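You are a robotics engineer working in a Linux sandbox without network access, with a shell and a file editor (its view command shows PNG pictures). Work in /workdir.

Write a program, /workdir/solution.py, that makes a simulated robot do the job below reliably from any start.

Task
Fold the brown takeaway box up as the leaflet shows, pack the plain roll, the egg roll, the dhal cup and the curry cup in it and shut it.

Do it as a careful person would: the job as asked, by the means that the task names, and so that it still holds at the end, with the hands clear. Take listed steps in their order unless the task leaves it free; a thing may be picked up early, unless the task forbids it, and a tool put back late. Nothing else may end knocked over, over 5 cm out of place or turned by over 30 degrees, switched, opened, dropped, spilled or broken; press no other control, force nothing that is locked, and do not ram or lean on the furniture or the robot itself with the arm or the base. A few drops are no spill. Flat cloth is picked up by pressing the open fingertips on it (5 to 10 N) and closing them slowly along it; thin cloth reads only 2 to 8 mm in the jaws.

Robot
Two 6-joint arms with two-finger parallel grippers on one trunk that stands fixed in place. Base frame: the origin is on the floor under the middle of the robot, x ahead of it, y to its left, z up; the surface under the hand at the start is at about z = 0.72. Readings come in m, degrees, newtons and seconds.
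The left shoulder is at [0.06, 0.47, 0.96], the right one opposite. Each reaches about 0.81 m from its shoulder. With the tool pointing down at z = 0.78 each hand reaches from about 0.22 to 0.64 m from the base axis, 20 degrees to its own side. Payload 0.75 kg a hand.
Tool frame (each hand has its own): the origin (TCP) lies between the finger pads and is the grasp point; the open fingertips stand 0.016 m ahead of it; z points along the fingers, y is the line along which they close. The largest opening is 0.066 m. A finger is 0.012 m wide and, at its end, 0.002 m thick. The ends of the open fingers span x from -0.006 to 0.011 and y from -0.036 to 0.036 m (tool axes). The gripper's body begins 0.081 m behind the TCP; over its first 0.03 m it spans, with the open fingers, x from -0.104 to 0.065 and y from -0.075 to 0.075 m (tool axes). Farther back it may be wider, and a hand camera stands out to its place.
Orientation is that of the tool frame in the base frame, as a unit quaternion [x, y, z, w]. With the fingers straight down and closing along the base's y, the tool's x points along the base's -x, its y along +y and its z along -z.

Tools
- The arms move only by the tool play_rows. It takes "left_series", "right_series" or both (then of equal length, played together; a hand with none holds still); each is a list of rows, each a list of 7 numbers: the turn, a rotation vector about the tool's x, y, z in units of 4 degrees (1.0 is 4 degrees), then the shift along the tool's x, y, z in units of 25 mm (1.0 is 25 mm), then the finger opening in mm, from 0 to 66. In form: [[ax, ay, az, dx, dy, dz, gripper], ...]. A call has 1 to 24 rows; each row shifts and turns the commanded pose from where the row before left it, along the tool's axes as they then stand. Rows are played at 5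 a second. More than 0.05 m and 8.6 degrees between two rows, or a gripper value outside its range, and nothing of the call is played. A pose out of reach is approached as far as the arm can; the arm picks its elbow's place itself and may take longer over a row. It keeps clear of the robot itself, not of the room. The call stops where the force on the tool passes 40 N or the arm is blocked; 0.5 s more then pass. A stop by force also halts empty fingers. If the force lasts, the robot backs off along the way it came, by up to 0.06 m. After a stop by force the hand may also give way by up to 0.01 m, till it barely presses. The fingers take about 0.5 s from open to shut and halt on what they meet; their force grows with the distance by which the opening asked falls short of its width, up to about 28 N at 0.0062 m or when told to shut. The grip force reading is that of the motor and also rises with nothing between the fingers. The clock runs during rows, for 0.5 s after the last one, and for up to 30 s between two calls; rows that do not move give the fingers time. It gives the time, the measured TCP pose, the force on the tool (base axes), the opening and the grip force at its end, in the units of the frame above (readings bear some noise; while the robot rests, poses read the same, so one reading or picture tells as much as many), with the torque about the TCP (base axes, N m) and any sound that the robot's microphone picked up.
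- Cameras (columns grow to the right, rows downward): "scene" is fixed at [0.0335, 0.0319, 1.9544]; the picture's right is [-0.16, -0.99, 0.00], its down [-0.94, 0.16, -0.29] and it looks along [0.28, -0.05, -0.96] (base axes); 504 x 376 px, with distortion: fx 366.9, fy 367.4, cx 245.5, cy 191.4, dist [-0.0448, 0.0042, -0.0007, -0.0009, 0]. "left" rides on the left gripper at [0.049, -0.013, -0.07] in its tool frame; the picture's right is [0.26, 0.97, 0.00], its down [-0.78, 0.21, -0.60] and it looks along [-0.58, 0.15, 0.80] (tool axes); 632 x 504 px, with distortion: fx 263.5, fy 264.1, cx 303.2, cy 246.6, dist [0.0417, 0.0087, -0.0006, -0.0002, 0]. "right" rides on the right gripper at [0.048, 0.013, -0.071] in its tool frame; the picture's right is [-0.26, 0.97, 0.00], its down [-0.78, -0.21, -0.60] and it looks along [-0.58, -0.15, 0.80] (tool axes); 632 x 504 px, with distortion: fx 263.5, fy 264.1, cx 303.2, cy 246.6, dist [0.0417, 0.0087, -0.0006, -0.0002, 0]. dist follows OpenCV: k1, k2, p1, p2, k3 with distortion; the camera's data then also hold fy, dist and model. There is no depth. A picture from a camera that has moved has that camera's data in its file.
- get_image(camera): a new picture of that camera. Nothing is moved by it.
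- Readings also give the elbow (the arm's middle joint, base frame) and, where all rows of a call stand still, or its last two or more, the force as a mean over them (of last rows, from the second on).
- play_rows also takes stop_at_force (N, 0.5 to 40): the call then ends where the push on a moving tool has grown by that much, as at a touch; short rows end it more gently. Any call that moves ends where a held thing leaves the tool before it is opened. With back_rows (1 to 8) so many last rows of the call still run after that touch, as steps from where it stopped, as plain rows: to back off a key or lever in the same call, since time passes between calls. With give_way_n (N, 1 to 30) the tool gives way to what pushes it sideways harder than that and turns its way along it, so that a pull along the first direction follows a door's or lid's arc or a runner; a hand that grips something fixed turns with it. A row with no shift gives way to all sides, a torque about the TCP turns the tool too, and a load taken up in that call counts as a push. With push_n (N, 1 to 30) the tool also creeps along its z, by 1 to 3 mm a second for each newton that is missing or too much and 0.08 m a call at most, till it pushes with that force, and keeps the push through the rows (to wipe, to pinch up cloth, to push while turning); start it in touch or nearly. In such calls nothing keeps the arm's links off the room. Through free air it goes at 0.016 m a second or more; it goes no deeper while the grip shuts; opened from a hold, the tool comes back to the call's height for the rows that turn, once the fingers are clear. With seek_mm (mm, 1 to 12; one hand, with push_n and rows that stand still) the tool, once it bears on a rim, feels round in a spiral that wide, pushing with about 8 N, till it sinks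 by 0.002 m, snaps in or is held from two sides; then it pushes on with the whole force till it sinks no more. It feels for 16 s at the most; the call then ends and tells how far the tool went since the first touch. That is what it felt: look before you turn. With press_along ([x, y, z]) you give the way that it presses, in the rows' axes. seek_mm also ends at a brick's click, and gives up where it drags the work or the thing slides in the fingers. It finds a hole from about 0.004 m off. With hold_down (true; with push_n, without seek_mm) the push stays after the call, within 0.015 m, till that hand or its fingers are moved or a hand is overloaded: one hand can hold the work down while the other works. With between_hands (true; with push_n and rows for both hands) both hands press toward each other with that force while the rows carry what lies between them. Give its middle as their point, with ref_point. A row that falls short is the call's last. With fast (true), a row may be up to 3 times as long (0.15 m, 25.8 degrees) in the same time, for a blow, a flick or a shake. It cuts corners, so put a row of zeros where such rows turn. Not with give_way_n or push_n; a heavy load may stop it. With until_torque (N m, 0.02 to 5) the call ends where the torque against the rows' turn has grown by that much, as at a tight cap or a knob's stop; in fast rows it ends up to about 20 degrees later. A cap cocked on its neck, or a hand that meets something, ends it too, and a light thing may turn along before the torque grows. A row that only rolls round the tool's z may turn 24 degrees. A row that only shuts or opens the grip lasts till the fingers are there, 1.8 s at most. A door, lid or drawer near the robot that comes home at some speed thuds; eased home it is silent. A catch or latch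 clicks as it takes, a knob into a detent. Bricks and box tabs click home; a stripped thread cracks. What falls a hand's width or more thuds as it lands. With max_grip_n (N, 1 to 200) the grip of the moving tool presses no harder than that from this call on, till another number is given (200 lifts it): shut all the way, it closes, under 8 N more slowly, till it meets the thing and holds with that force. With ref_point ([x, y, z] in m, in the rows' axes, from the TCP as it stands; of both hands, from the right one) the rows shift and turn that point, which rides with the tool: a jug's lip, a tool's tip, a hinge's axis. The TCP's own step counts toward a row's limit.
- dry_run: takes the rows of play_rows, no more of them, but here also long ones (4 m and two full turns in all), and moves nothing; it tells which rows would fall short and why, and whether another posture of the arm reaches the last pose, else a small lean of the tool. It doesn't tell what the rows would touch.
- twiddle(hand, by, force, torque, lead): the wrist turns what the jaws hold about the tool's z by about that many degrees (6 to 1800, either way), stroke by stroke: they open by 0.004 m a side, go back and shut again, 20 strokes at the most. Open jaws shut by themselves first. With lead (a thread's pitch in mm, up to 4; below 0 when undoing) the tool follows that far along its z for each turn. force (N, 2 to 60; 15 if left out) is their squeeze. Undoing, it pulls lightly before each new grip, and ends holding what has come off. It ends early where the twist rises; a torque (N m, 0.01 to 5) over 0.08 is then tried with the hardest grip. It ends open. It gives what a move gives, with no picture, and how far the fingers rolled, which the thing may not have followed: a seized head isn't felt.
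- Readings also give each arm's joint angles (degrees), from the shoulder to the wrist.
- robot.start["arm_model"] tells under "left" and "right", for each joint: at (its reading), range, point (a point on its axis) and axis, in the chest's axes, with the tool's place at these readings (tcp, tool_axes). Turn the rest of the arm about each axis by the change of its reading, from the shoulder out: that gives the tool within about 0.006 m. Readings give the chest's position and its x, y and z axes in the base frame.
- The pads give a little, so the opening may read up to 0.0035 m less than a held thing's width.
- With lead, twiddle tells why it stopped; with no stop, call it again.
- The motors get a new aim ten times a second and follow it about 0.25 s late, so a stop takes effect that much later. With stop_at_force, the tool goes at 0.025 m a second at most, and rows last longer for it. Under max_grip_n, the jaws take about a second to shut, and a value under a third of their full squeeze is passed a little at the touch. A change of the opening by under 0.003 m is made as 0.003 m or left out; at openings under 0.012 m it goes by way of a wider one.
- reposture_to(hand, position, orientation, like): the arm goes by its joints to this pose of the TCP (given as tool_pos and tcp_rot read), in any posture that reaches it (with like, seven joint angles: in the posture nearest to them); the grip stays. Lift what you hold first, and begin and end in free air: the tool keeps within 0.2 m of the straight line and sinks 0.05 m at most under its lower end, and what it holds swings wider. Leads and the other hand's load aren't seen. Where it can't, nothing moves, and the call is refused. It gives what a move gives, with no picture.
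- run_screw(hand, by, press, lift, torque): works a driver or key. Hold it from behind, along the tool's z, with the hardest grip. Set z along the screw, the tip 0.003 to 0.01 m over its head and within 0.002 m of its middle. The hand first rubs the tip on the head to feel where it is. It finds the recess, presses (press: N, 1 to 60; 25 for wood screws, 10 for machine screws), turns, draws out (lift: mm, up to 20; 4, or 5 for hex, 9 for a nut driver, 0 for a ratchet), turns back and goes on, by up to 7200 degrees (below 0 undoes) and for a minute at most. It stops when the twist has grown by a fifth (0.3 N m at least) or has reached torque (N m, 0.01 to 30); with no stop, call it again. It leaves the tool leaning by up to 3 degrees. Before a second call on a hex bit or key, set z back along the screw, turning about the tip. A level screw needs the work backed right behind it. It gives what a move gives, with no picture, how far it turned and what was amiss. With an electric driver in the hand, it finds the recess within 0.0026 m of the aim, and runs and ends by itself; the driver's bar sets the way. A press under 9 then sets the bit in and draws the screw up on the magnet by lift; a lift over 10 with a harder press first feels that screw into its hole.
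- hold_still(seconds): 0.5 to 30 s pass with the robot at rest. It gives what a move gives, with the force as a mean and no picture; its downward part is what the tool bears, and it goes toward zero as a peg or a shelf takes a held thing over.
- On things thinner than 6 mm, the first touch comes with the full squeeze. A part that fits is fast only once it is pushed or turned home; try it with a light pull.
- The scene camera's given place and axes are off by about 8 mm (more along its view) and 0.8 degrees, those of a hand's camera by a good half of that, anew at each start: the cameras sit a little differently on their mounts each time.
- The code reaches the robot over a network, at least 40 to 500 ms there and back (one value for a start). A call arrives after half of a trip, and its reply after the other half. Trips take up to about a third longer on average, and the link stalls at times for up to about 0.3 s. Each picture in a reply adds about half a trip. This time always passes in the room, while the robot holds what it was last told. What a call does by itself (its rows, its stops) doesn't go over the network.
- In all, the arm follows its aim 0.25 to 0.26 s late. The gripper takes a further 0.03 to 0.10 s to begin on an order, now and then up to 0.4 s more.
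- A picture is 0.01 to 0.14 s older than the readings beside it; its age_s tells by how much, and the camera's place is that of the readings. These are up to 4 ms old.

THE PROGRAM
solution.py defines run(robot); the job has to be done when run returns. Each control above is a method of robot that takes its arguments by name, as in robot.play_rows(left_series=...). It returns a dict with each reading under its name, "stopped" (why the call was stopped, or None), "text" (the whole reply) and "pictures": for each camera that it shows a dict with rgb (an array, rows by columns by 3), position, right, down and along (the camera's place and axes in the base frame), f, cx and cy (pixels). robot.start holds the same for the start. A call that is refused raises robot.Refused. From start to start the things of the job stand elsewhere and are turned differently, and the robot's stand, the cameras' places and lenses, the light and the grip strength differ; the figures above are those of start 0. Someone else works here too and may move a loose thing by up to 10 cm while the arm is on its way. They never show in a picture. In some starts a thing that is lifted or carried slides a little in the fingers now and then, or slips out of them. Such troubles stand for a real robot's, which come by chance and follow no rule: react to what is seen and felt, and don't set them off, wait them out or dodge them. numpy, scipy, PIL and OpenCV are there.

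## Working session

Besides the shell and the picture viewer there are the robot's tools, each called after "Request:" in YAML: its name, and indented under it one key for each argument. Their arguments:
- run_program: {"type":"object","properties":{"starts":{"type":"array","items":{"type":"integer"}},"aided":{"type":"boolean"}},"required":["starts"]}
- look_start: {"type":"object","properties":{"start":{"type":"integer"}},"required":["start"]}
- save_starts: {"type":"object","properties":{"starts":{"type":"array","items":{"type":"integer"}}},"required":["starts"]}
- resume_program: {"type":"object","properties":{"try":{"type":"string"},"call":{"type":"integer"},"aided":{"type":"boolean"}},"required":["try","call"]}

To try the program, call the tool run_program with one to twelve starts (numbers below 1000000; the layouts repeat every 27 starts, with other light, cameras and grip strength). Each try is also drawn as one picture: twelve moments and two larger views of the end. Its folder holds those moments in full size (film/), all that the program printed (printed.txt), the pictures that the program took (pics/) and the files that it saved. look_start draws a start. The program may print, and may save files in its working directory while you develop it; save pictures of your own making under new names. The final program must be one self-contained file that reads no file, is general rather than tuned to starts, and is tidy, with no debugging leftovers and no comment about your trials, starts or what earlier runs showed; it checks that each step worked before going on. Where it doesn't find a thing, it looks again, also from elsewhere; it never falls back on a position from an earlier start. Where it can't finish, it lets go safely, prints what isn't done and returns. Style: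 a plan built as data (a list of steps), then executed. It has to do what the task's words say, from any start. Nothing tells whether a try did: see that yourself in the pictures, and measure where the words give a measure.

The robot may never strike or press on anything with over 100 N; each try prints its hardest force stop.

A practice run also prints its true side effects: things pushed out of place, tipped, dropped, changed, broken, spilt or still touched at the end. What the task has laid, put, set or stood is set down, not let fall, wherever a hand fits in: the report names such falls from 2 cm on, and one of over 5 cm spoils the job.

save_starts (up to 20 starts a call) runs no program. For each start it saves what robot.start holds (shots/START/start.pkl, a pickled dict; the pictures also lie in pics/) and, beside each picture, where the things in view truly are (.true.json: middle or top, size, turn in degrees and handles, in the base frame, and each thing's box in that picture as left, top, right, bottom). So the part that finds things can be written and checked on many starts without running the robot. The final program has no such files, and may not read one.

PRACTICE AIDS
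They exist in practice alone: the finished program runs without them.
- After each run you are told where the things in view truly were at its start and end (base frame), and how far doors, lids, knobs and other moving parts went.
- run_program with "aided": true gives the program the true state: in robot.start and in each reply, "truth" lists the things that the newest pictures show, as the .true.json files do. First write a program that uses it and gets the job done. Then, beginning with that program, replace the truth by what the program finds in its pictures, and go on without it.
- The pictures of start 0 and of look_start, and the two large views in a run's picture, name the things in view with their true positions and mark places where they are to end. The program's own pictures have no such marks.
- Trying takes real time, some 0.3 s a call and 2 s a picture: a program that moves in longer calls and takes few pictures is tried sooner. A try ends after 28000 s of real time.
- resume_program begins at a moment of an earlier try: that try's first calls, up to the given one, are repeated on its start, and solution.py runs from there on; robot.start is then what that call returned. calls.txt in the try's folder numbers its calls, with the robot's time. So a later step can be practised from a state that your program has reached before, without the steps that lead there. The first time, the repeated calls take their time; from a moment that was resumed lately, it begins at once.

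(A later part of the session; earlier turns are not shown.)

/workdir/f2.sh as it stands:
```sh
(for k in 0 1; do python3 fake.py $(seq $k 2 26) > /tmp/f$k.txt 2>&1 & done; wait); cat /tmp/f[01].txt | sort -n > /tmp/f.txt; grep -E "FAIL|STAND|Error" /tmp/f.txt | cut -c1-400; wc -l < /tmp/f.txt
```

```bash
cd /workdir && cat src/a_base.py src/f_rig.py src/h_lid.py && cat mk.py devrig.py
```

```text
import re
from itertools import product

import cv2
import numpy as np
from scipy.spatial.transform import Rotation

HANDS = ("left", "right")
UP = np.array([0.0, 0.0, 1.0])
TABLE = 0.72


# ---------------------------------------------------------------- frames

def unit(v):
    v = np.asarray(v, float)
    return v / np.linalg.norm(v, axis=-1, keepdims=True)


def rotation(vector):
    return cv2.Rodrigues(np.asarray(vector, float))[0]


def turn(axis, degrees):
    return rotation(unit(axis) * np.radians(degrees))


def turn_vector(R):
    return Rotation.from_matrix(R).as_rotvec()


def frame(R=None, p=(0, 0, 0)):
    T = np.eye(4)
    if R is not None:
        T[:3, :3] = R
    T[:3, 3] = p
    return T


def inverse(T):
    return frame(T[:3, :3].T, -T[:3, :3].T @ T[:3, 3])


def apply(T, points):
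    return np.asarray(points, float) @ T[:3, :3].T + T[:3, 3]


def about(point, axis, degrees):
    """The motion that turns about a line."""
    R = turn(axis, degrees)
    return frame(R, np.asarray(point, float) - R @ np.asarray(point, float))


def nudge(six):
    """A small motion from a shift and a rotation vector."""
    return frame(rotation(six[3:6]), six[:3])


def gap(A, B):
    """Shift and rotation vector from frame A to frame B, in A's axes."""
    D = inverse(A) @ B
    return np.r_[D[:3, 3], turn_vector(D[:3, :3])]


def on_table(x, y, yaw, z=0.0):
    return frame(turn(UP, yaw), (x, y, z))


def yaw_of(T):
    return float(np.degrees(np.arctan2(T[1, 0], T[0, 0])))


# ---------------------------------------------------------------- pictures

def disc(size):
    return cv2.getStructuringElement(cv2.MORPH_ELLIPSE, (size, size))


class Picture:
    def __init__(self, data):
        self.rgb = np.asarray(data["rgb"])[:, :, :3].astype(np.float32)
        self.rgb *= np.clip(140 / (np.percentile(self.rgb, 80) + 1), 1, 8)
        self.height, self.width = self.rgb.shape[:2]
        self.f = np.array([data["f"], data.get("fy", data["f"])], float)
        self.centre = np.array([data["cx"], data["cy"]], float)
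        self.dist = np.asarray(data.get("dist", np.zeros(5)), float)
        u, _, vt = np.linalg.svd(np.c_[data["right"], data["down"], data["along"]])
        self.pose = frame(u @ vt, data["position"])
        soft = cv2.GaussianBlur(self.rgb, (0, 0), 0.8)
        self.grey = soft.mean(axis=2)
        self.warmth = (soft[..., 0] - soft[..., 2]) / (soft[..., 0] + soft[..., 2] + 40)
        self.redness = (soft[..., 0] - soft[..., 1]) / (soft[..., 0] + soft[..., 1] + 40)
        shade = np.log(self.grey + 10)
        self.flutes = cv2.GaussianBlur(cv2.morphologyEx(shade, cv2.MORPH_BLACKHAT, disc(11)), (0, 0), 1.0)
        self.hidden = np.zeros_like(self.grey)
        self.hide(cv2.morphologyEx(((self.grey < 55) & (self.warmth < 0.1)).astype(np.uint8), cv2.MORPH_OPEN, disc(7)))

    def hide(self, mask):
        """Notes where the robot itself stands in the picture."""
        self.hidden = np.maximum(self.hidden, cv2.dilate(mask, disc(9)))

    def project(self, points):
        """Pixels of points that are given in the camera's frame."""
        depth = np.maximum(points[..., 2], 1e-3)
        x, y = np.clip(points[..., 0] / depth, -3, 3), np.clip(points[..., 1] / depth, -3, 3)
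        k1, k2, p1, p2 = self.dist[:4]
        r2 = x * x + y * y
        s = 1 + k1 * r2 + k2 * r2 * r2
        return np.stack([x * s + 2 * p1 * x * y + p2 * (r2 + 2 * x * x),
                         y * s + p1 * (r2 + 2 * y * y) + 2 * p2 * x * y], -1) * self.f + self.centre

    def rays(self, pixels):
        """Directions, in the camera's frame, in which pixels look."""
        K = np.array([[self.f[0], 0, self.centre[0]], [0, self.f[1], self.centre[1]], [0, 0, 1]])
        flat = cv2.undistortPoints(np.asarray(pixels, float).reshape(-1, 1, 2), K, self.dist)[:, 0]
        return np.c_[flat, np.ones(len(flat))]

    def inside(self, pixels, margin=2):
        return ((pixels[..., 0] > margin) & (pixels[..., 0] < self.width - 1 - margin)
                & (pixels[..., 1] > margin) & (pixels[..., 1] < self.height - 1 - margin))


def sample(image, pixels):
    pixels = np.asarray(pixels, np.float32)
    flat = pixels.reshape(-1, pixels.shape[-2], 2)
    values = cv2.remap(image, flat[..., 0], flat[..., 1], cv2.INTER_LINEAR, borderMode=cv2.BORDER_REPLICATE)
    return values.reshape(pixels.shape[:-1] + image.shape[2:])


def peak(scores, steps):
    """Place and height of the highest score of each row, between the samples."""
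    rows = np.arange(len(scores))
    k = np.clip(scores.argmax(axis=1), 1, scores.shape[1] - 2)
    a, b, c = scores[rows, k - 1], scores[rows, k], scores[rows, k + 1]
    shift = np.clip(0.5 * (a - c) / np.minimum(a - 2 * b + c, -1e-9), -1, 1)
    return steps[k] + shift * (steps[1] - steps[0]), b


# ---------------------------------------------------------------- moving and looking

FRICTION = np.radians([0.35, 0.75, 0.43, 0.18, 0.18, 0.34])  # how far each joint trails its command
STIFFNESS = np.array([90.0, 300.0, 220.0, 30.0, 75.0, 15.0])  # N m per radian
OPEN = 0.066


class Trouble(Exception):
    """A step did not go as it should."""


class Stopped(Trouble):
    """The robot ended a move by itself."""


def line(A, B, step=0.03, degrees=7.0):
    """Frames from A (left out) to B."""
    six = gap(A, B)
    count = int(max(np.linalg.norm(six[:3]) / step, np.degrees(np.linalg.norm(six[3:])) / degrees)) + 1
    return [A @ nudge(six * (k + 1) / count) for k in range(count)]


def row_of(why):
    """The row in which a call was stopped."""
    found = re.search(r"row (\d+)", why)
    return int(found.group(1)) if found else 24


def tip_at(R, point, local=TIP):
    """The tool's frame with these axes that puts a point of the tool on the given one."""
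    return frame(R, np.asarray(point, float) - R @ local)


def raised(T, height):
    return frame(p=UP * height) @ T


def pointing(way, elevation):
    """Tool axes that point along a level way and this steeply down, with the camera underneath."""
    return tool_axes(way * np.cos(np.radians(elevation)) - UP * np.sin(np.radians(elevation)), np.cross(UP, way))


class Rig:
    """The robot, moved by where its tools truly are to be."""

    def __init__(self, robot):
        self.robot, self.reading, self.belief = robot, robot.start, Belief()
        self.opening = {hand: robot.start[hand + "_width"] for hand in HANDS}
        self.aim, self.sent, self.heading, self.sag = {}, {}, {}, {}
        self.food, self.edge, self.clicks = {}, 0.0, 0
        for hand in HANDS:
            self.take_stock(hand)

    def take_stock(self, hand):
        self.aim[hand], self.heading[hand], self.sag[hand] = self.joints(hand), np.zeros(6), np.radians([0, 0.4, -0.3, 0, 0, 0])
        self.sent[hand] = links(hand, self.joints(hand))[0]

    def joints(self, hand):
        return joints_of(self.reading, hand)

    def width(self, hand):
        return self.reading[hand + "_width"]

    def force(self, hand):
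        return np.array(self.reading[hand + "_force"])

    def tool(self, hand):
        return self.belief.tool(hand, self.joints(hand))

    def aimed(self, hand):
        return self.belief.tool(hand, self.aim[hand])

    def solve(self, hand, poses, near=None):
        """Joint readings along these true poses, or None where one is out of reach."""
        offset = self.belief.x[OFFSETS[hand]]
        path = [self.aim[hand] if near is None else near]
        for T in poses:
            q = solve_joints(hand, T, path[-1] + offset)
            if q is None or joint_room(q - offset) < 1.5:
                return None
            path.append(q - offset)
        return path[1:]

    def course(self, hand, poses, opening=None, force=(0, 0, 0), at=TIP):
        """Stations through true poses, bearing on the point `at` of the tool with the force."""
        path = self.solve(hand, poses)
        if path is None:
            raise Trouble(f"the {hand} hand does not reach there")
        forces = np.broadcast_to(force, (len(poses), 3))
        return self.stations(hand, path, opening, [np.r_[F, np.cross(T[:3, :3] @ at, F)] for T, F in zip(poses, forces)])

    def stations(self, hand, path, opening=None, wrenches=None):
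        """For each set of joint angles: these, the way the joints move, the pose to command and the opening."""
        openings = np.broadcast_to(self.opening[hand] if opening is None else opening, len(path))
        stations, last, heading = [], self.aim[hand], self.heading[hand]
        for k, q in enumerate(path):
            heading, last = np.clip(heading + (q - last) / np.radians(0.1), -1, 1), q
            give = 0 if wrenches is None else jacobian(hand, q).T @ wrenches[k] / STIFFNESS
            stations.append((q, heading, links(hand, q - self.sag[hand] + FRICTION * heading + give)[0], openings[k]))
        return stations

    def drive(self, courses, carrying=False, **options):
        """Plays equally long lists of stations, one list for each hand that moves."""
        done, total, slips = 0, len(next(iter(courses.values()))), 0
        while done < total:
            rows, owners, sent = {hand: [] for hand in courses}, [], dict(self.sent)
            for k in range(done, total):
                count = max(len(line(sent[hand], course[k][2], 0.048, 8.4)) for hand, course in courses.items())
                if owners and len(owners) + count > 24:
                    break
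                for hand, course in courses.items():
                    start, whole = sent[hand], gap(sent[hand], course[k][2])
                    for T in (start @ nudge(whole * (n + 1) / count) for n in range(count)):
                        six, sent[hand] = gap(sent[hand], T), T
                        rows[hand].append([*map(float, np.r_[np.degrees(six[3:]) / 4, six[:3] / 0.025, np.clip(course[k][3], 0, OPEN) * 1000])])
                owners += [k] * count
            self.reading = self.robot.play_rows(**{hand + "_series": rows[hand] for hand in courses}, **options)
            self.clicks += self.reading["text"].count("click")
            why = self.reading["stopped"] or "".join(re.findall(r"out of reach.*", self.reading["text"]))
            if why:
                done, slips = owners[min(row_of(why), len(owners)) - 1], slips + 1
                for hand, course in courses.items():
                    self.take_stock(hand)
                    self.opening[hand] = course[done][3]
                if carrying or slips > 4 or "left the tool" not in why:
                    raise Stopped(f"a move was stopped: {why}")
            else:
                done = owners[-1] + 1
                for hand, course in courses.items():
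                    self.aim[hand], self.heading[hand], self.sent[hand], self.opening[hand] = course[done - 1]

    def play(self, hand, poses, opening=None, force=(0, 0, 0), at=TIP, **options):
        self.drive({hand: self.course(hand, poses, opening, force, at)}, **options)

    def follow(self, hand, path, opening=None, **options):
        self.drive({hand: self.stations(hand, path, opening)}, **options)

    def miss(self, hand):
        """How far the fingertips stand off their aim."""
        return apply(self.tool(hand), TIP) - apply(self.aimed(hand), TIP)

    def trim(self, hand):
        """Learns from a move through free air how far the joints come to rest off their aim."""
        error = 0.75 * np.clip(self.joints(hand) - self.aim[hand], -0.02, 0.02)
        self.aim[hand], self.sag[hand] = self.aim[hand] + error, self.sag[hand] + error

    def insist(self, hand, again, way, allowed):
        """Presses harder, by trimming and moving again, till the fingertips are that near their aim along a way. Tells whether they are."""
        for _ in range(3):
            if abs(self.miss(hand) @ way) < allowed or np.linalg.norm(self.force(hand)) > 25:
                break
            self.trim(hand)
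            again()
        return abs(self.miss(hand) @ way) < 2 * allowed

    def go(self, hand, T, opening=None, step=0.03, degrees=7.0, **options):
        self.play(hand, line(self.aimed(hand), T, step, degrees), opening, **options)

    def grip(self, hand, opening, rows=3, **options):
        self.play(hand, [self.aimed(hand)] * rows, opening, **options)

    def wait(self, seconds):
        self.reading = self.robot.hold_still(seconds=seconds)

    def swing(self, hand, q, opening=None):
        """Goes by the joints."""
        count = int(np.abs(q - self.aim[hand]).max() / np.radians(6.5)) + 1
        self.follow(hand, list(np.linspace(self.aim[hand], q, count + 1)[1:]), opening)

    def posture(self, hand, poses):
        """The joints at the first of these poses from which all are reached with most room, and that room."""
        best, poses = (None, -1.0), poses[:1] + [T for A, B in zip(poses, poses[1:]) for T in line(A, B, 0.06, 12.0)]
        for roll in (-2.0, 2.0):
            path = self.solve(hand, poses, np.array([0, 0, np.pi / 2, 0, np.pi / 2, roll]))
            if path is not None and np.abs(np.diff(path, axis=0)).max(initial=0) < 0.8:
                best = max(best, (path[0], min(map(joint_room, path))), key=lambda option: option[1])
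        return best

    def choose(self, hand, options, poses):
        """Of options in falling order of liking, the first whose poses leave the joints good room, else the roomiest."""
        best = (None, 0.0)
        for option in options:
            room = self.posture(hand, poses(option))[1]
            if room > 10:
                return option
            best = max(best, (option, room), key=lambda pair: pair[1])
        if best[0] is None:
            raise Trouble(f"the {hand} hand does not reach there")
        return best[0]

    def travel(self, hand, T, opening=None, clear=0.13, **options):
        """Goes up, over and down to a pose; the fingertips pass this high over the table."""
        def above(T):
            return raised(T, max(0.0, TABLE + clear - apply(T, TIP)[2]))

        q, _ = self.posture(hand, [above(T), T])
        if q is None:
            raise Trouble(f"the {hand} hand does not reach there")
        up = self.solve(hand, line(self.aimed(hand), above(self.aimed(hand))))
        start = up[-1] if up else self.aim[hand]
        count = int(np.abs(q - start).max() / np.radians(6.5)) + 1
        over = self.solve(hand, [above(self.belief.tool(hand, p)) for p in np.linspace(start, q, count + 1)[1:]], start)
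        over = over or list(np.linspace(start, q, count + 1)[1:])
        path = (up or []) + over + self.solve(hand, line(above(T), T), q)
        openings = np.full(len(path), self.opening[hand] if opening is None else opening)
        openings[:len(up or [])] = self.opening[hand]
        self.follow(hand, path, openings, **options)
        self.trim(hand)
        self.belief.loosen(hand)

    def park(self, hand):
        """Takes a hand to its own side, out of the scene camera's way."""
        place = tip_at(pointing(X_AXIS, 90), (0.33, np.sign(SHOULDERS[hand][1]) * 0.58, TABLE + 0.26))
< truncated lines 352-410 >
... side: [grasp(side, 0.07)] + [tipped(side, a) for a in np.arange(0, degrees + 1, 7)])
    rig.travel(HAND, grasp(side, 0.07), 0.035, 0.09)
    rig.look(HAND)
    rig.play(HAND, line(rig.aimed(HAND), grasp(side, 0.05), 0.01) + [grasp(side, height) for height in (0.035, 0.02, 0.01)], 0.035)
    rig.trim(HAND)
    rig.play(HAND, [grasp(side)] * 5, [0.035] + [0] * 4, max_grip_n=200)
    rig.play(HAND, [tipped(side, a) for a in np.arange(0, degrees + 1, 4)], 0)
    rig.wait(8)
    back = np.arange(degrees, -1, -4)
    rig.play(HAND, [tipped(side, a) for a in back] + [grasp(side)] * 3, [0] * len(back) + [0.03] * 3)
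    rig.play(HAND, [grasp(side, height) for height in (0.01, 0.025, 0.045, 0.065, 0.085)], 0.03)
    rig.view(HAND, rig.belief.box()[:3, 3], [(turn(UP, slant) @ X_AXIS, 90, 0.3) for slant in (0, -20, 20)])
    rig.review({"back wall": 35, "lid": 7})
    if flap_angle(rig, "back wall") < 20:
        raise Trouble("the back wall does not stay up")


LID = 0.1528


def heading(degrees):
    return np.array([np.cos(np.radians(degrees)), np.sin(np.radians(degrees))])


def on_lid(wall, lid, along):
    """A point (out, up) of the lid's outer face that far from its crease, at these angles of the back wall and the lid."""
    return WALL * heading(wall) + along * heading(wall + lid) + CARD / 2 * heading(wall + lid - 90)


def on_flap(wall, lid, flap, along):
    return WALL * heading(wall) + LID * heading(wall + lid) + along * heading(wall + lid + flap) + CARD / 2 * heading(wall + lid + flap - 90)


def shut_lid(rig):
    """The left hand leads the lid over by its far corner and holds it by the hinge; the right braces the box and tucks the flap in."""
    def left(lean, point, which, opening, side=None):
        """The front (1) or the rear (-1) fingertip at a point."""
        side = side or chosen
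        axes = turn(-Y_AXIS, lean) @ tool_axes(-UP, side * X_AXIS)
        return hinge(rig, "back wall") @ tip_at(axes, (point[0], 0, point[1]), finger(-side * which, opening)), opening

    def right(point, elevation, slant=None):
        G = hinge(rig, "back wall")
        return tip_at(pointing(turn(UP, aslant if slant is None else slant) @ G[:3, 0], elevation), apply(G, (point[0], 0, point[1])))

    def fork(wall, lid, side=None):
        opening = np.interp(wall + lid, [72, 86], [OPEN, 0.04])
        return left(max(wall + lid - 150, -72), on_lid(wall, lid, LID - 0.02), -1, opening, side)

    def astride(lid, side=None):
        front, rear = on_lid(90, lid, 0.048), np.array([CARD / 2 + 0.001, WALL - 0.014])
        return left(-np.degrees(np.arctan2(*np.abs(front - rear)[::-1])), front, 1, np.linalg.norm(front - rear), side)

    def plane(force):
        return np.asarray(force, float) @ hinge(rig, "back wall")[:3, [0, 2]].T

    def lead(stations, force=(0, 0)):
        return rig.course(HAND, [T for T, _ in stations], [g for _, g in stations], plane(force))

    def go(*args):
        rig.drive({HAND: lead(*args)})

    def bearing(lid, along):
        return 0.3 / along * heading(lid + 180)

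    start, flap = flap_angle(rig, "back wall"), flap_angle(rig, "lid flap")
    raising = [(wall, 0) for wall in np.linspace(start, 90, 12)] + [(90, lid) for lid in np.linspace(4, 44, 11)]
    brace = np.array([-2 * HALF_DEPTH - 0.008, 0.035])
    aslant = rig.choose("right", (0, -15, 15, -30, 30), lambda slant: [right(brace + (-0.03, 0.08), 45, slant), right(brace, 45, slant), right(on_flap(90, 75, 105, 0.026), 30, slant)])
    chosen = rig.choose(HAND, (1, -1), lambda side: [fork(*p, side)[0] for p in raising] + [astride(lid, side)[0] for lid in range(44, 95, 10)])
    rig.travel(HAND, fork(start, 0)[0] @ frame(p=-UP * 0.08), OPEN, 0.2)
    rig.look(HAND)
    rig.travel("right", right(brace - (0.03, 0), 45), 0, 0.1)
    rig.look("right")
    rig.go("right", right(brace, 45), step=0.01)
    rig.go(HAND, fork(start - 2, 0)[0] @ frame(p=-UP * 0.03), step=0.015)
    rig.go(HAND, fork(start - 2, 0)[0], step=0.015)
    for part in np.array_split(np.array(raising), 2):
        go([fork(*p) for p in part])
    far, near = on_lid(90, 44, LID - 0.02), on_lid(90, 44, 0.048)
    go([left(lean, far, -1, 0.04) for lean in np.linspace(-20, -54, 6)] + [left(-54, far, -1, opening) for opening in (0.03, 0.02, 0.01, 0, 0)], bearing(44, 0.13))
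    alongs = np.linspace(0.125, 0.048, 9)
    go([left(lean, on_lid(90, 44, along), 1, 0) for lean, along in zip(np.linspace(-50, -25, 9), alongs)],
       [bearing(44, along) + 0.08 / along * heading(-46) for along in alongs])
    go([left(-25, near, 1, opening) for opening in np.linspace(0.01, OPEN, 6)] + [left(lean, near, 1, OPEN) for lean in np.linspace(-30, -54, 5)], bearing(44, 0.048))
    go([astride(lid) for lid in np.linspace(44, 61, 6)], np.linspace(bearing(44, 0.048), (-1, -7.5), 6))
    rig.go("right", right(brace + (-0.05, 0.03), 40))
    rig.go("right", right(on_flap(90, 61, flap, 0.027) + (-0.08, 0.01), 45))
    for name, angle, doubt in (("back wall", 90, 2), ("lid", 61, 5), ("lid flap", flap, 4)):
        rig.belief.expect(name, angle, doubt)
    rig.review(camera="right")
    now = flap_angle(rig, "back wall"), flap_angle(rig, "lid"), flap_angle(rig, "lid flap")
    touch = on_flap(*now, 0.03) + 0.003 * heading(sum(now) - 90)
    rig.go("right", right(touch + (-0.03, 0.02), 32))
    rig.go("right", right(touch + (0.003, 0.008), 32), step=0.012)
    rig.trim("right")
    sag = dict(rig.sag)

    def tuck(*ends, count=5):
        lids, flaps, pushes = np.linspace(ends[0], ends[-1], count).T
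        points = [on_flap(90, lid, angle, 0.03) + 0.0026 * heading(lid + angle) for lid, angle in zip(lids, flaps)]
        push = np.outer(pushes, heading(-10))
        rig.drive({"right": rig.course("right", [right(point, 32) for point in points], 0, plane(push)),
                   HAND: lead([astride(lid) for lid in lids], (-1, -7) - push * (0.9, 0))})

    def insist(station):
        for _ in range(3):
            if max(abs(rig.miss(hand) @ rig.belief.box()[:3, 1]) for hand in HANDS) < 0.002:
                break
            for hand in HANDS:
                rig.trim(hand)
            tuck(station, count=2)

    tuck((now[1], now[2], 0), (62, 84, 4))
    tuck((62.5, 88, 4.5), (65, 104, 5.5))
    insist((65, 104, 5.5))
    tuck((66.5, 104, 5.5), (77, 105, 5.5), count=8)
    rig.sag = sag
    last = on_flap(90, 77, 105, 0.03) + (-0.0026, 0)
    rig.drive({"right": rig.course("right", [right(last + (-off, off / 2), 32) for off in (0.002, 0.005, 0.009, 0.015, 0.03)], 0, plane(np.outer([5, 3, 1, 0, 0], heading(-10)))),
               HAND: lead([astride(lid) for lid in (78, 79, 80, 80, 80)], np.c_[[-5, -3, -1, 0, 0], [-8] * 5])})
    go([astride(lid) for lid in np.linspace(82, 93, 6)], (0, -11))
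    rig.wait(5)
    rig.go(HAND, rig.aimed(HAND) @ frame(p=-UP * 0.02), step=0.005)
    rig.go(HAND, rig.aimed(HAND) @ frame(p=-UP * 0.08))
    rig.park(HAND)
    rig.view("right", rig.belief.box()[:3, 3], [(turn(UP, slant) @ Y_AXIS, elevation, 0.25) for elevation in (70, 60, 50) for slant in (-30, 0)])
    for name, angle in {"back wall": 88, "lid flap": 85, "right lid wing": 90, "left lid wing": 90}.items():
        rig.belief.expect(name, angle, 3)
    rig.review({"lid": 93}, "right")
    rig.park("right")
    if flap_angle(rig, "lid") + flap_angle(rig, "back wall") < 174:
        raise Trouble("the lid does not stay down")
"""mk.py [dev] [NAME=VALUE ...] [run:call] [extra.py] -> solution.py"""
import glob,sys,pickle
def source():
    return ''.join(open(f).read() for f in sorted(glob.glob('/workdir/src/[a-y]_*.py')))
if __name__=='__main__':
    s=source()
    if sys.argv[1:]:
        s+=open('/workdir/devrig.py').read()
        for a in sys.argv[1:]:
            if '=' in a: s+=a+'\n'
            elif ':' in a:
                r,n=a.split(':'); r,_,st=r.partition('/'); d=sorted(glob.glob(f'/workdir/runs/{int(r):03d}_start{st or chr(42)}'))[0]; log=pickle.load(open(d+'/log.pkl','rb')); n=int(n)
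                s+='RESUME=%r\nRESUME_AT=%d\nFIRST=%d\n'%(log[n-1]['state'],n,(log[n] if n<len(log) else log[n-1])['step']); print(d,s[-9:])
            elif a.endswith('.py'): s+=open(a).read()
    open('/workdir/solution.py','w').write(s)


# ================================================================ development wrapper
import pickle, builtins, copy, traceback, sys as _sys, time as _time
def print(*a, **k):
    with open('out.txt', 'a') as f: builtins.print(*a, file=f, **k)
np.set_printoptions(precision=4, suppress=True, linewidth=200)
BOXN = 'brown takeaway box'
def short(n): return ''.join(w[0] for w in n.split()).upper() if n != 'lid' else 'lid'
def ints(v, s=1): return ','.join('%d' % round(x * s) for x in v)
class Spy:
    """Logs every call; keeps the newest truth of each thing."""
    def __init__(s, robot):
        s.r = robot; s.start = robot.start; s.Refused = robot.Refused; s.log = []; s.truth = {}; s.fresh = set(); s.rig = None; s.step = 0; s.shown = {}; s.pending = None; s.take(robot.start)
    def take(s, r):
        s.fresh = set()
        for t in r.get('truth') or []: s.truth[t['name']] = t; s.fresh.add(t['name'])
    def flush(s):
        if s.log and s.log[-1]['kind'] != 'old' and 'state' not in s.log[-1]: s.log[-1]['state'] = s.state()
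        if s.pending:
            e, s.pending, rig = s.pending, None, s.rig; out = ''
            Bi = inverse(rig.belief.box())
            for h in HANDS:
                if h + '_series' in e['kw']:
                    out += f" {h[0]} {ints(apply(Bi @ rig.tool(h), TIP), 1000)} e{ints(Bi[:3, :3] @ rig.miss(h), 1000)} F{ints(Bi[:3, :3] @ rig.force(h))} w{1000 * rig.width(h):.1f}/{rig.reading[h + '_gripper_force']:.0f}"
            if e['kind'] != 'pic': print(f"#{len(s.log)} {e['tag']}{out} |{s.tstate()}", *e['extra'])
    def __getattr__(s, name):
        def call(**kw):
            s.flush()
            f = _sys._getframe(1); tags = []
            while f.f_code.co_name not in ('stepper', 'run', 'test', '<module>'):
                if not (isinstance(f.f_locals.get('self'), Rig) and f.f_code.co_name not in ('travel', 'park')): tags.append(f.f_code.co_name)
                last = f; f = f.f_back
            r = getattr(s.r, name)(**kw); s.take(r)
            e = dict(kind=name, kw=kw, r={k: v for k, v in r.items() if k != 'pictures'}, tag='<'.join(tags[:2]), step=s.step, extra=[])
            if name == 'get_image':
                c = kw['camera']; e.update(kind='pic', cam=c, pic=r['pictures'][c], q=None if c == 'scene' else s.rig.joints(c), before=copy.deepcopy(vars(s.rig.belief)), fits=[])
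            else:
                e['extra'] = ['>> ' + l[:110] for l in r['text'].split('\n') if not l.startswith(('left_', 'right_', 'chest', 't:', 'stop', 'left joints', 'right joints'))] + (['>> ' + r['stopped'][:110]] if r['stopped'] else [])
            s.log.append(e); s.pending = e; return r
        return call
    def state(s):
        d = {k: v for k, v in vars(s.rig).items() if k not in ('robot', 'belief')}
        d['reading'] = {k: v for k, v in d['reading'].items() if k not in ('pictures', 'truth', 'arm_model')}
        return pickle.dumps((d, vars(s.rig.belief), s.truth))
    def ang(s, n): return s.truth.get(BOXN + ' ' + n, {}).get('now', np.nan)
    def tstate(s):
        out = ''
        for k, t in sorted(s.truth.items()):
            v = np.array([t['now']]) if 'now' in t and k.startswith(BOXN) else np.r_[np.array(t['centre']) * 1000, t['yaw'], t['tilt']] if k == BOXN or k in FOOD else None
            if v is not None and np.abs(v - s.shown.get(k, 0)).max() > 1.9:
                s.shown[k] = v; out += f" {short(k[19:]) if 'now' in t else 'box' if k == BOXN else short(k)}={ints(v if len(v) == 1 or v[4] else v[:4] if k in FOOD else v[[0, 1, 3]])}"
        return out
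_see_box, _fit, _see_food, _run = Belief.see_box, Sight.fit, see_food, run
def _fit2(self, *a):
    m = _fit(self, *a)
    if a[0] == (10, 6, 3, 3) and m - 0.02 * (SPY.match >= 0) > SPY.match: SPY.match = m - 0.02 * (SPY.match >= 0); SPY.sight = self
    return m
def _see_box2(w, camera, picture, q, reach, least):
    moved = [k for k in CREASES if w.doubt(k) > UNSURE]; SPY.match = -1; before = copy.deepcopy(vars(w)); ok = _see_box(w, camera, picture, q, reach, least); t = SPY.truth.get(BOXN); x = SPY.sight.x; A = w.angles(x); B = w.box(x)
    SPY.log[-1].get('fits', []).append((before, moved, reach))
    print(f"#{len(SPY.log)} LOOK {camera[0]} m{SPY.match:.2f}{'' if ok else ' BAD'} at {ints(B[:2, 3], 1000)},{yaw_of(B):.0f}", *([f"err {ints(B[:2, 3] - t['centre'][:2], 1000)},{yaw_of(B) - t['yaw']:.1f}"] if t else []),
          *[f'{short(k)}={v:.0f}({SPY.ang(k):.0f}){chr(63) * int(ok and w.doubt(k) > 4)}' for k, v in A.items() if k in moved or (abs(v - SPY.ang(k)) > 3.5 and BOXN + ' ' + k in SPY.fresh)])
    return ok
_find_food = find_food
def find_food(picture, eye, name, *a):
    T, m = _find_food(picture, eye, name, *a); t = SPY.truth.get(name)
    print(f"#{len(SPY.log)} FOOD {name} m{m:.2f} at {ints(T[:2, 3], 1000)},{yaw_of(T):.0f}", *([f"err {ints(T[:2, 3] - t['centre'][:2], 1000)},{((yaw_of(T) - t['yaw'] + 90) % 180 - 90) * ('roll' in name):.0f}"] if t else []))
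    return T, m
Belief.see_box, Sight.fit = _see_box2, _fit2
_Rig = Rig
class Rig(_Rig):
    def __init__(self, spy):
        if 'RESUME' in globals():
            d, b, truth = pickle.loads(RESUME); spy.truth = {**truth, **spy.truth}
            vars(self).update(d); self.robot = spy; self.belief = Belief(); vars(self.belief).update(b); self.belief.angles()['inner wall'] > 85 and self.belief.lock(LOCKED); spy.log = [dict(kind='old')] * RESUME_AT
        else: _Rig.__init__(self, spy)
        spy.rig = self
class Enough(Exception): pass
def run(robot):
    global SPY, PLAN
    SPY = Spy(robot); t0 = _time.time(); count = {}
    def wrap(k, title, action):
        def stepper(rig, *a):
            SPY.flush(); SPY.step = k; count[k] = count.get(k, 0) + 1
            if k > globals().get('LAST', 99) or count[k] > globals().get('TRIES', 99): raise Enough
            print(f'== {k} {title} (after #{len(SPY.log)}, {_time.time() - t0:.0f}s)')
            try: return action(rig, *a)
            except Trouble:
                SPY.flush()
                if count[k] >= globals().get('TRIES', 99): print('!!', traceback.format_exc().split('\n')[-2]); raise Enough
                raise
        return stepper
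    PLAN = [(t, wrap(k, t, f), *a) for k, (t, f, *a) in enumerate(PLAN) if k >= globals().get('FIRST', 0)]
    try: test(Rig(SPY)) if 'test' in globals() else _run(SPY)
    except Enough: pass
    except Exception: print(traceback.format_exc())
    SPY.flush(); print(f'== end (after #{len(SPY.log)}, {_time.time() - t0:.0f}s)', ' '.join(f'{short(k)}={SPY.ang(k):.0f}' for k in CREASES))
    for k, e in enumerate(SPY.log[:-1]):
        if e['kind'] == 'pic' and SPY.log[k + 1]['kind'] == 'pic' and 0: e.pop('state', None)
    pickle.dump(SPY.log, open('log.pkl', 'wb'))
```

```bash
cd /workdir && bash f2.sh 2>&1 | tail -5; python3 mk.py dev TRIES=2
```

```text
27
```

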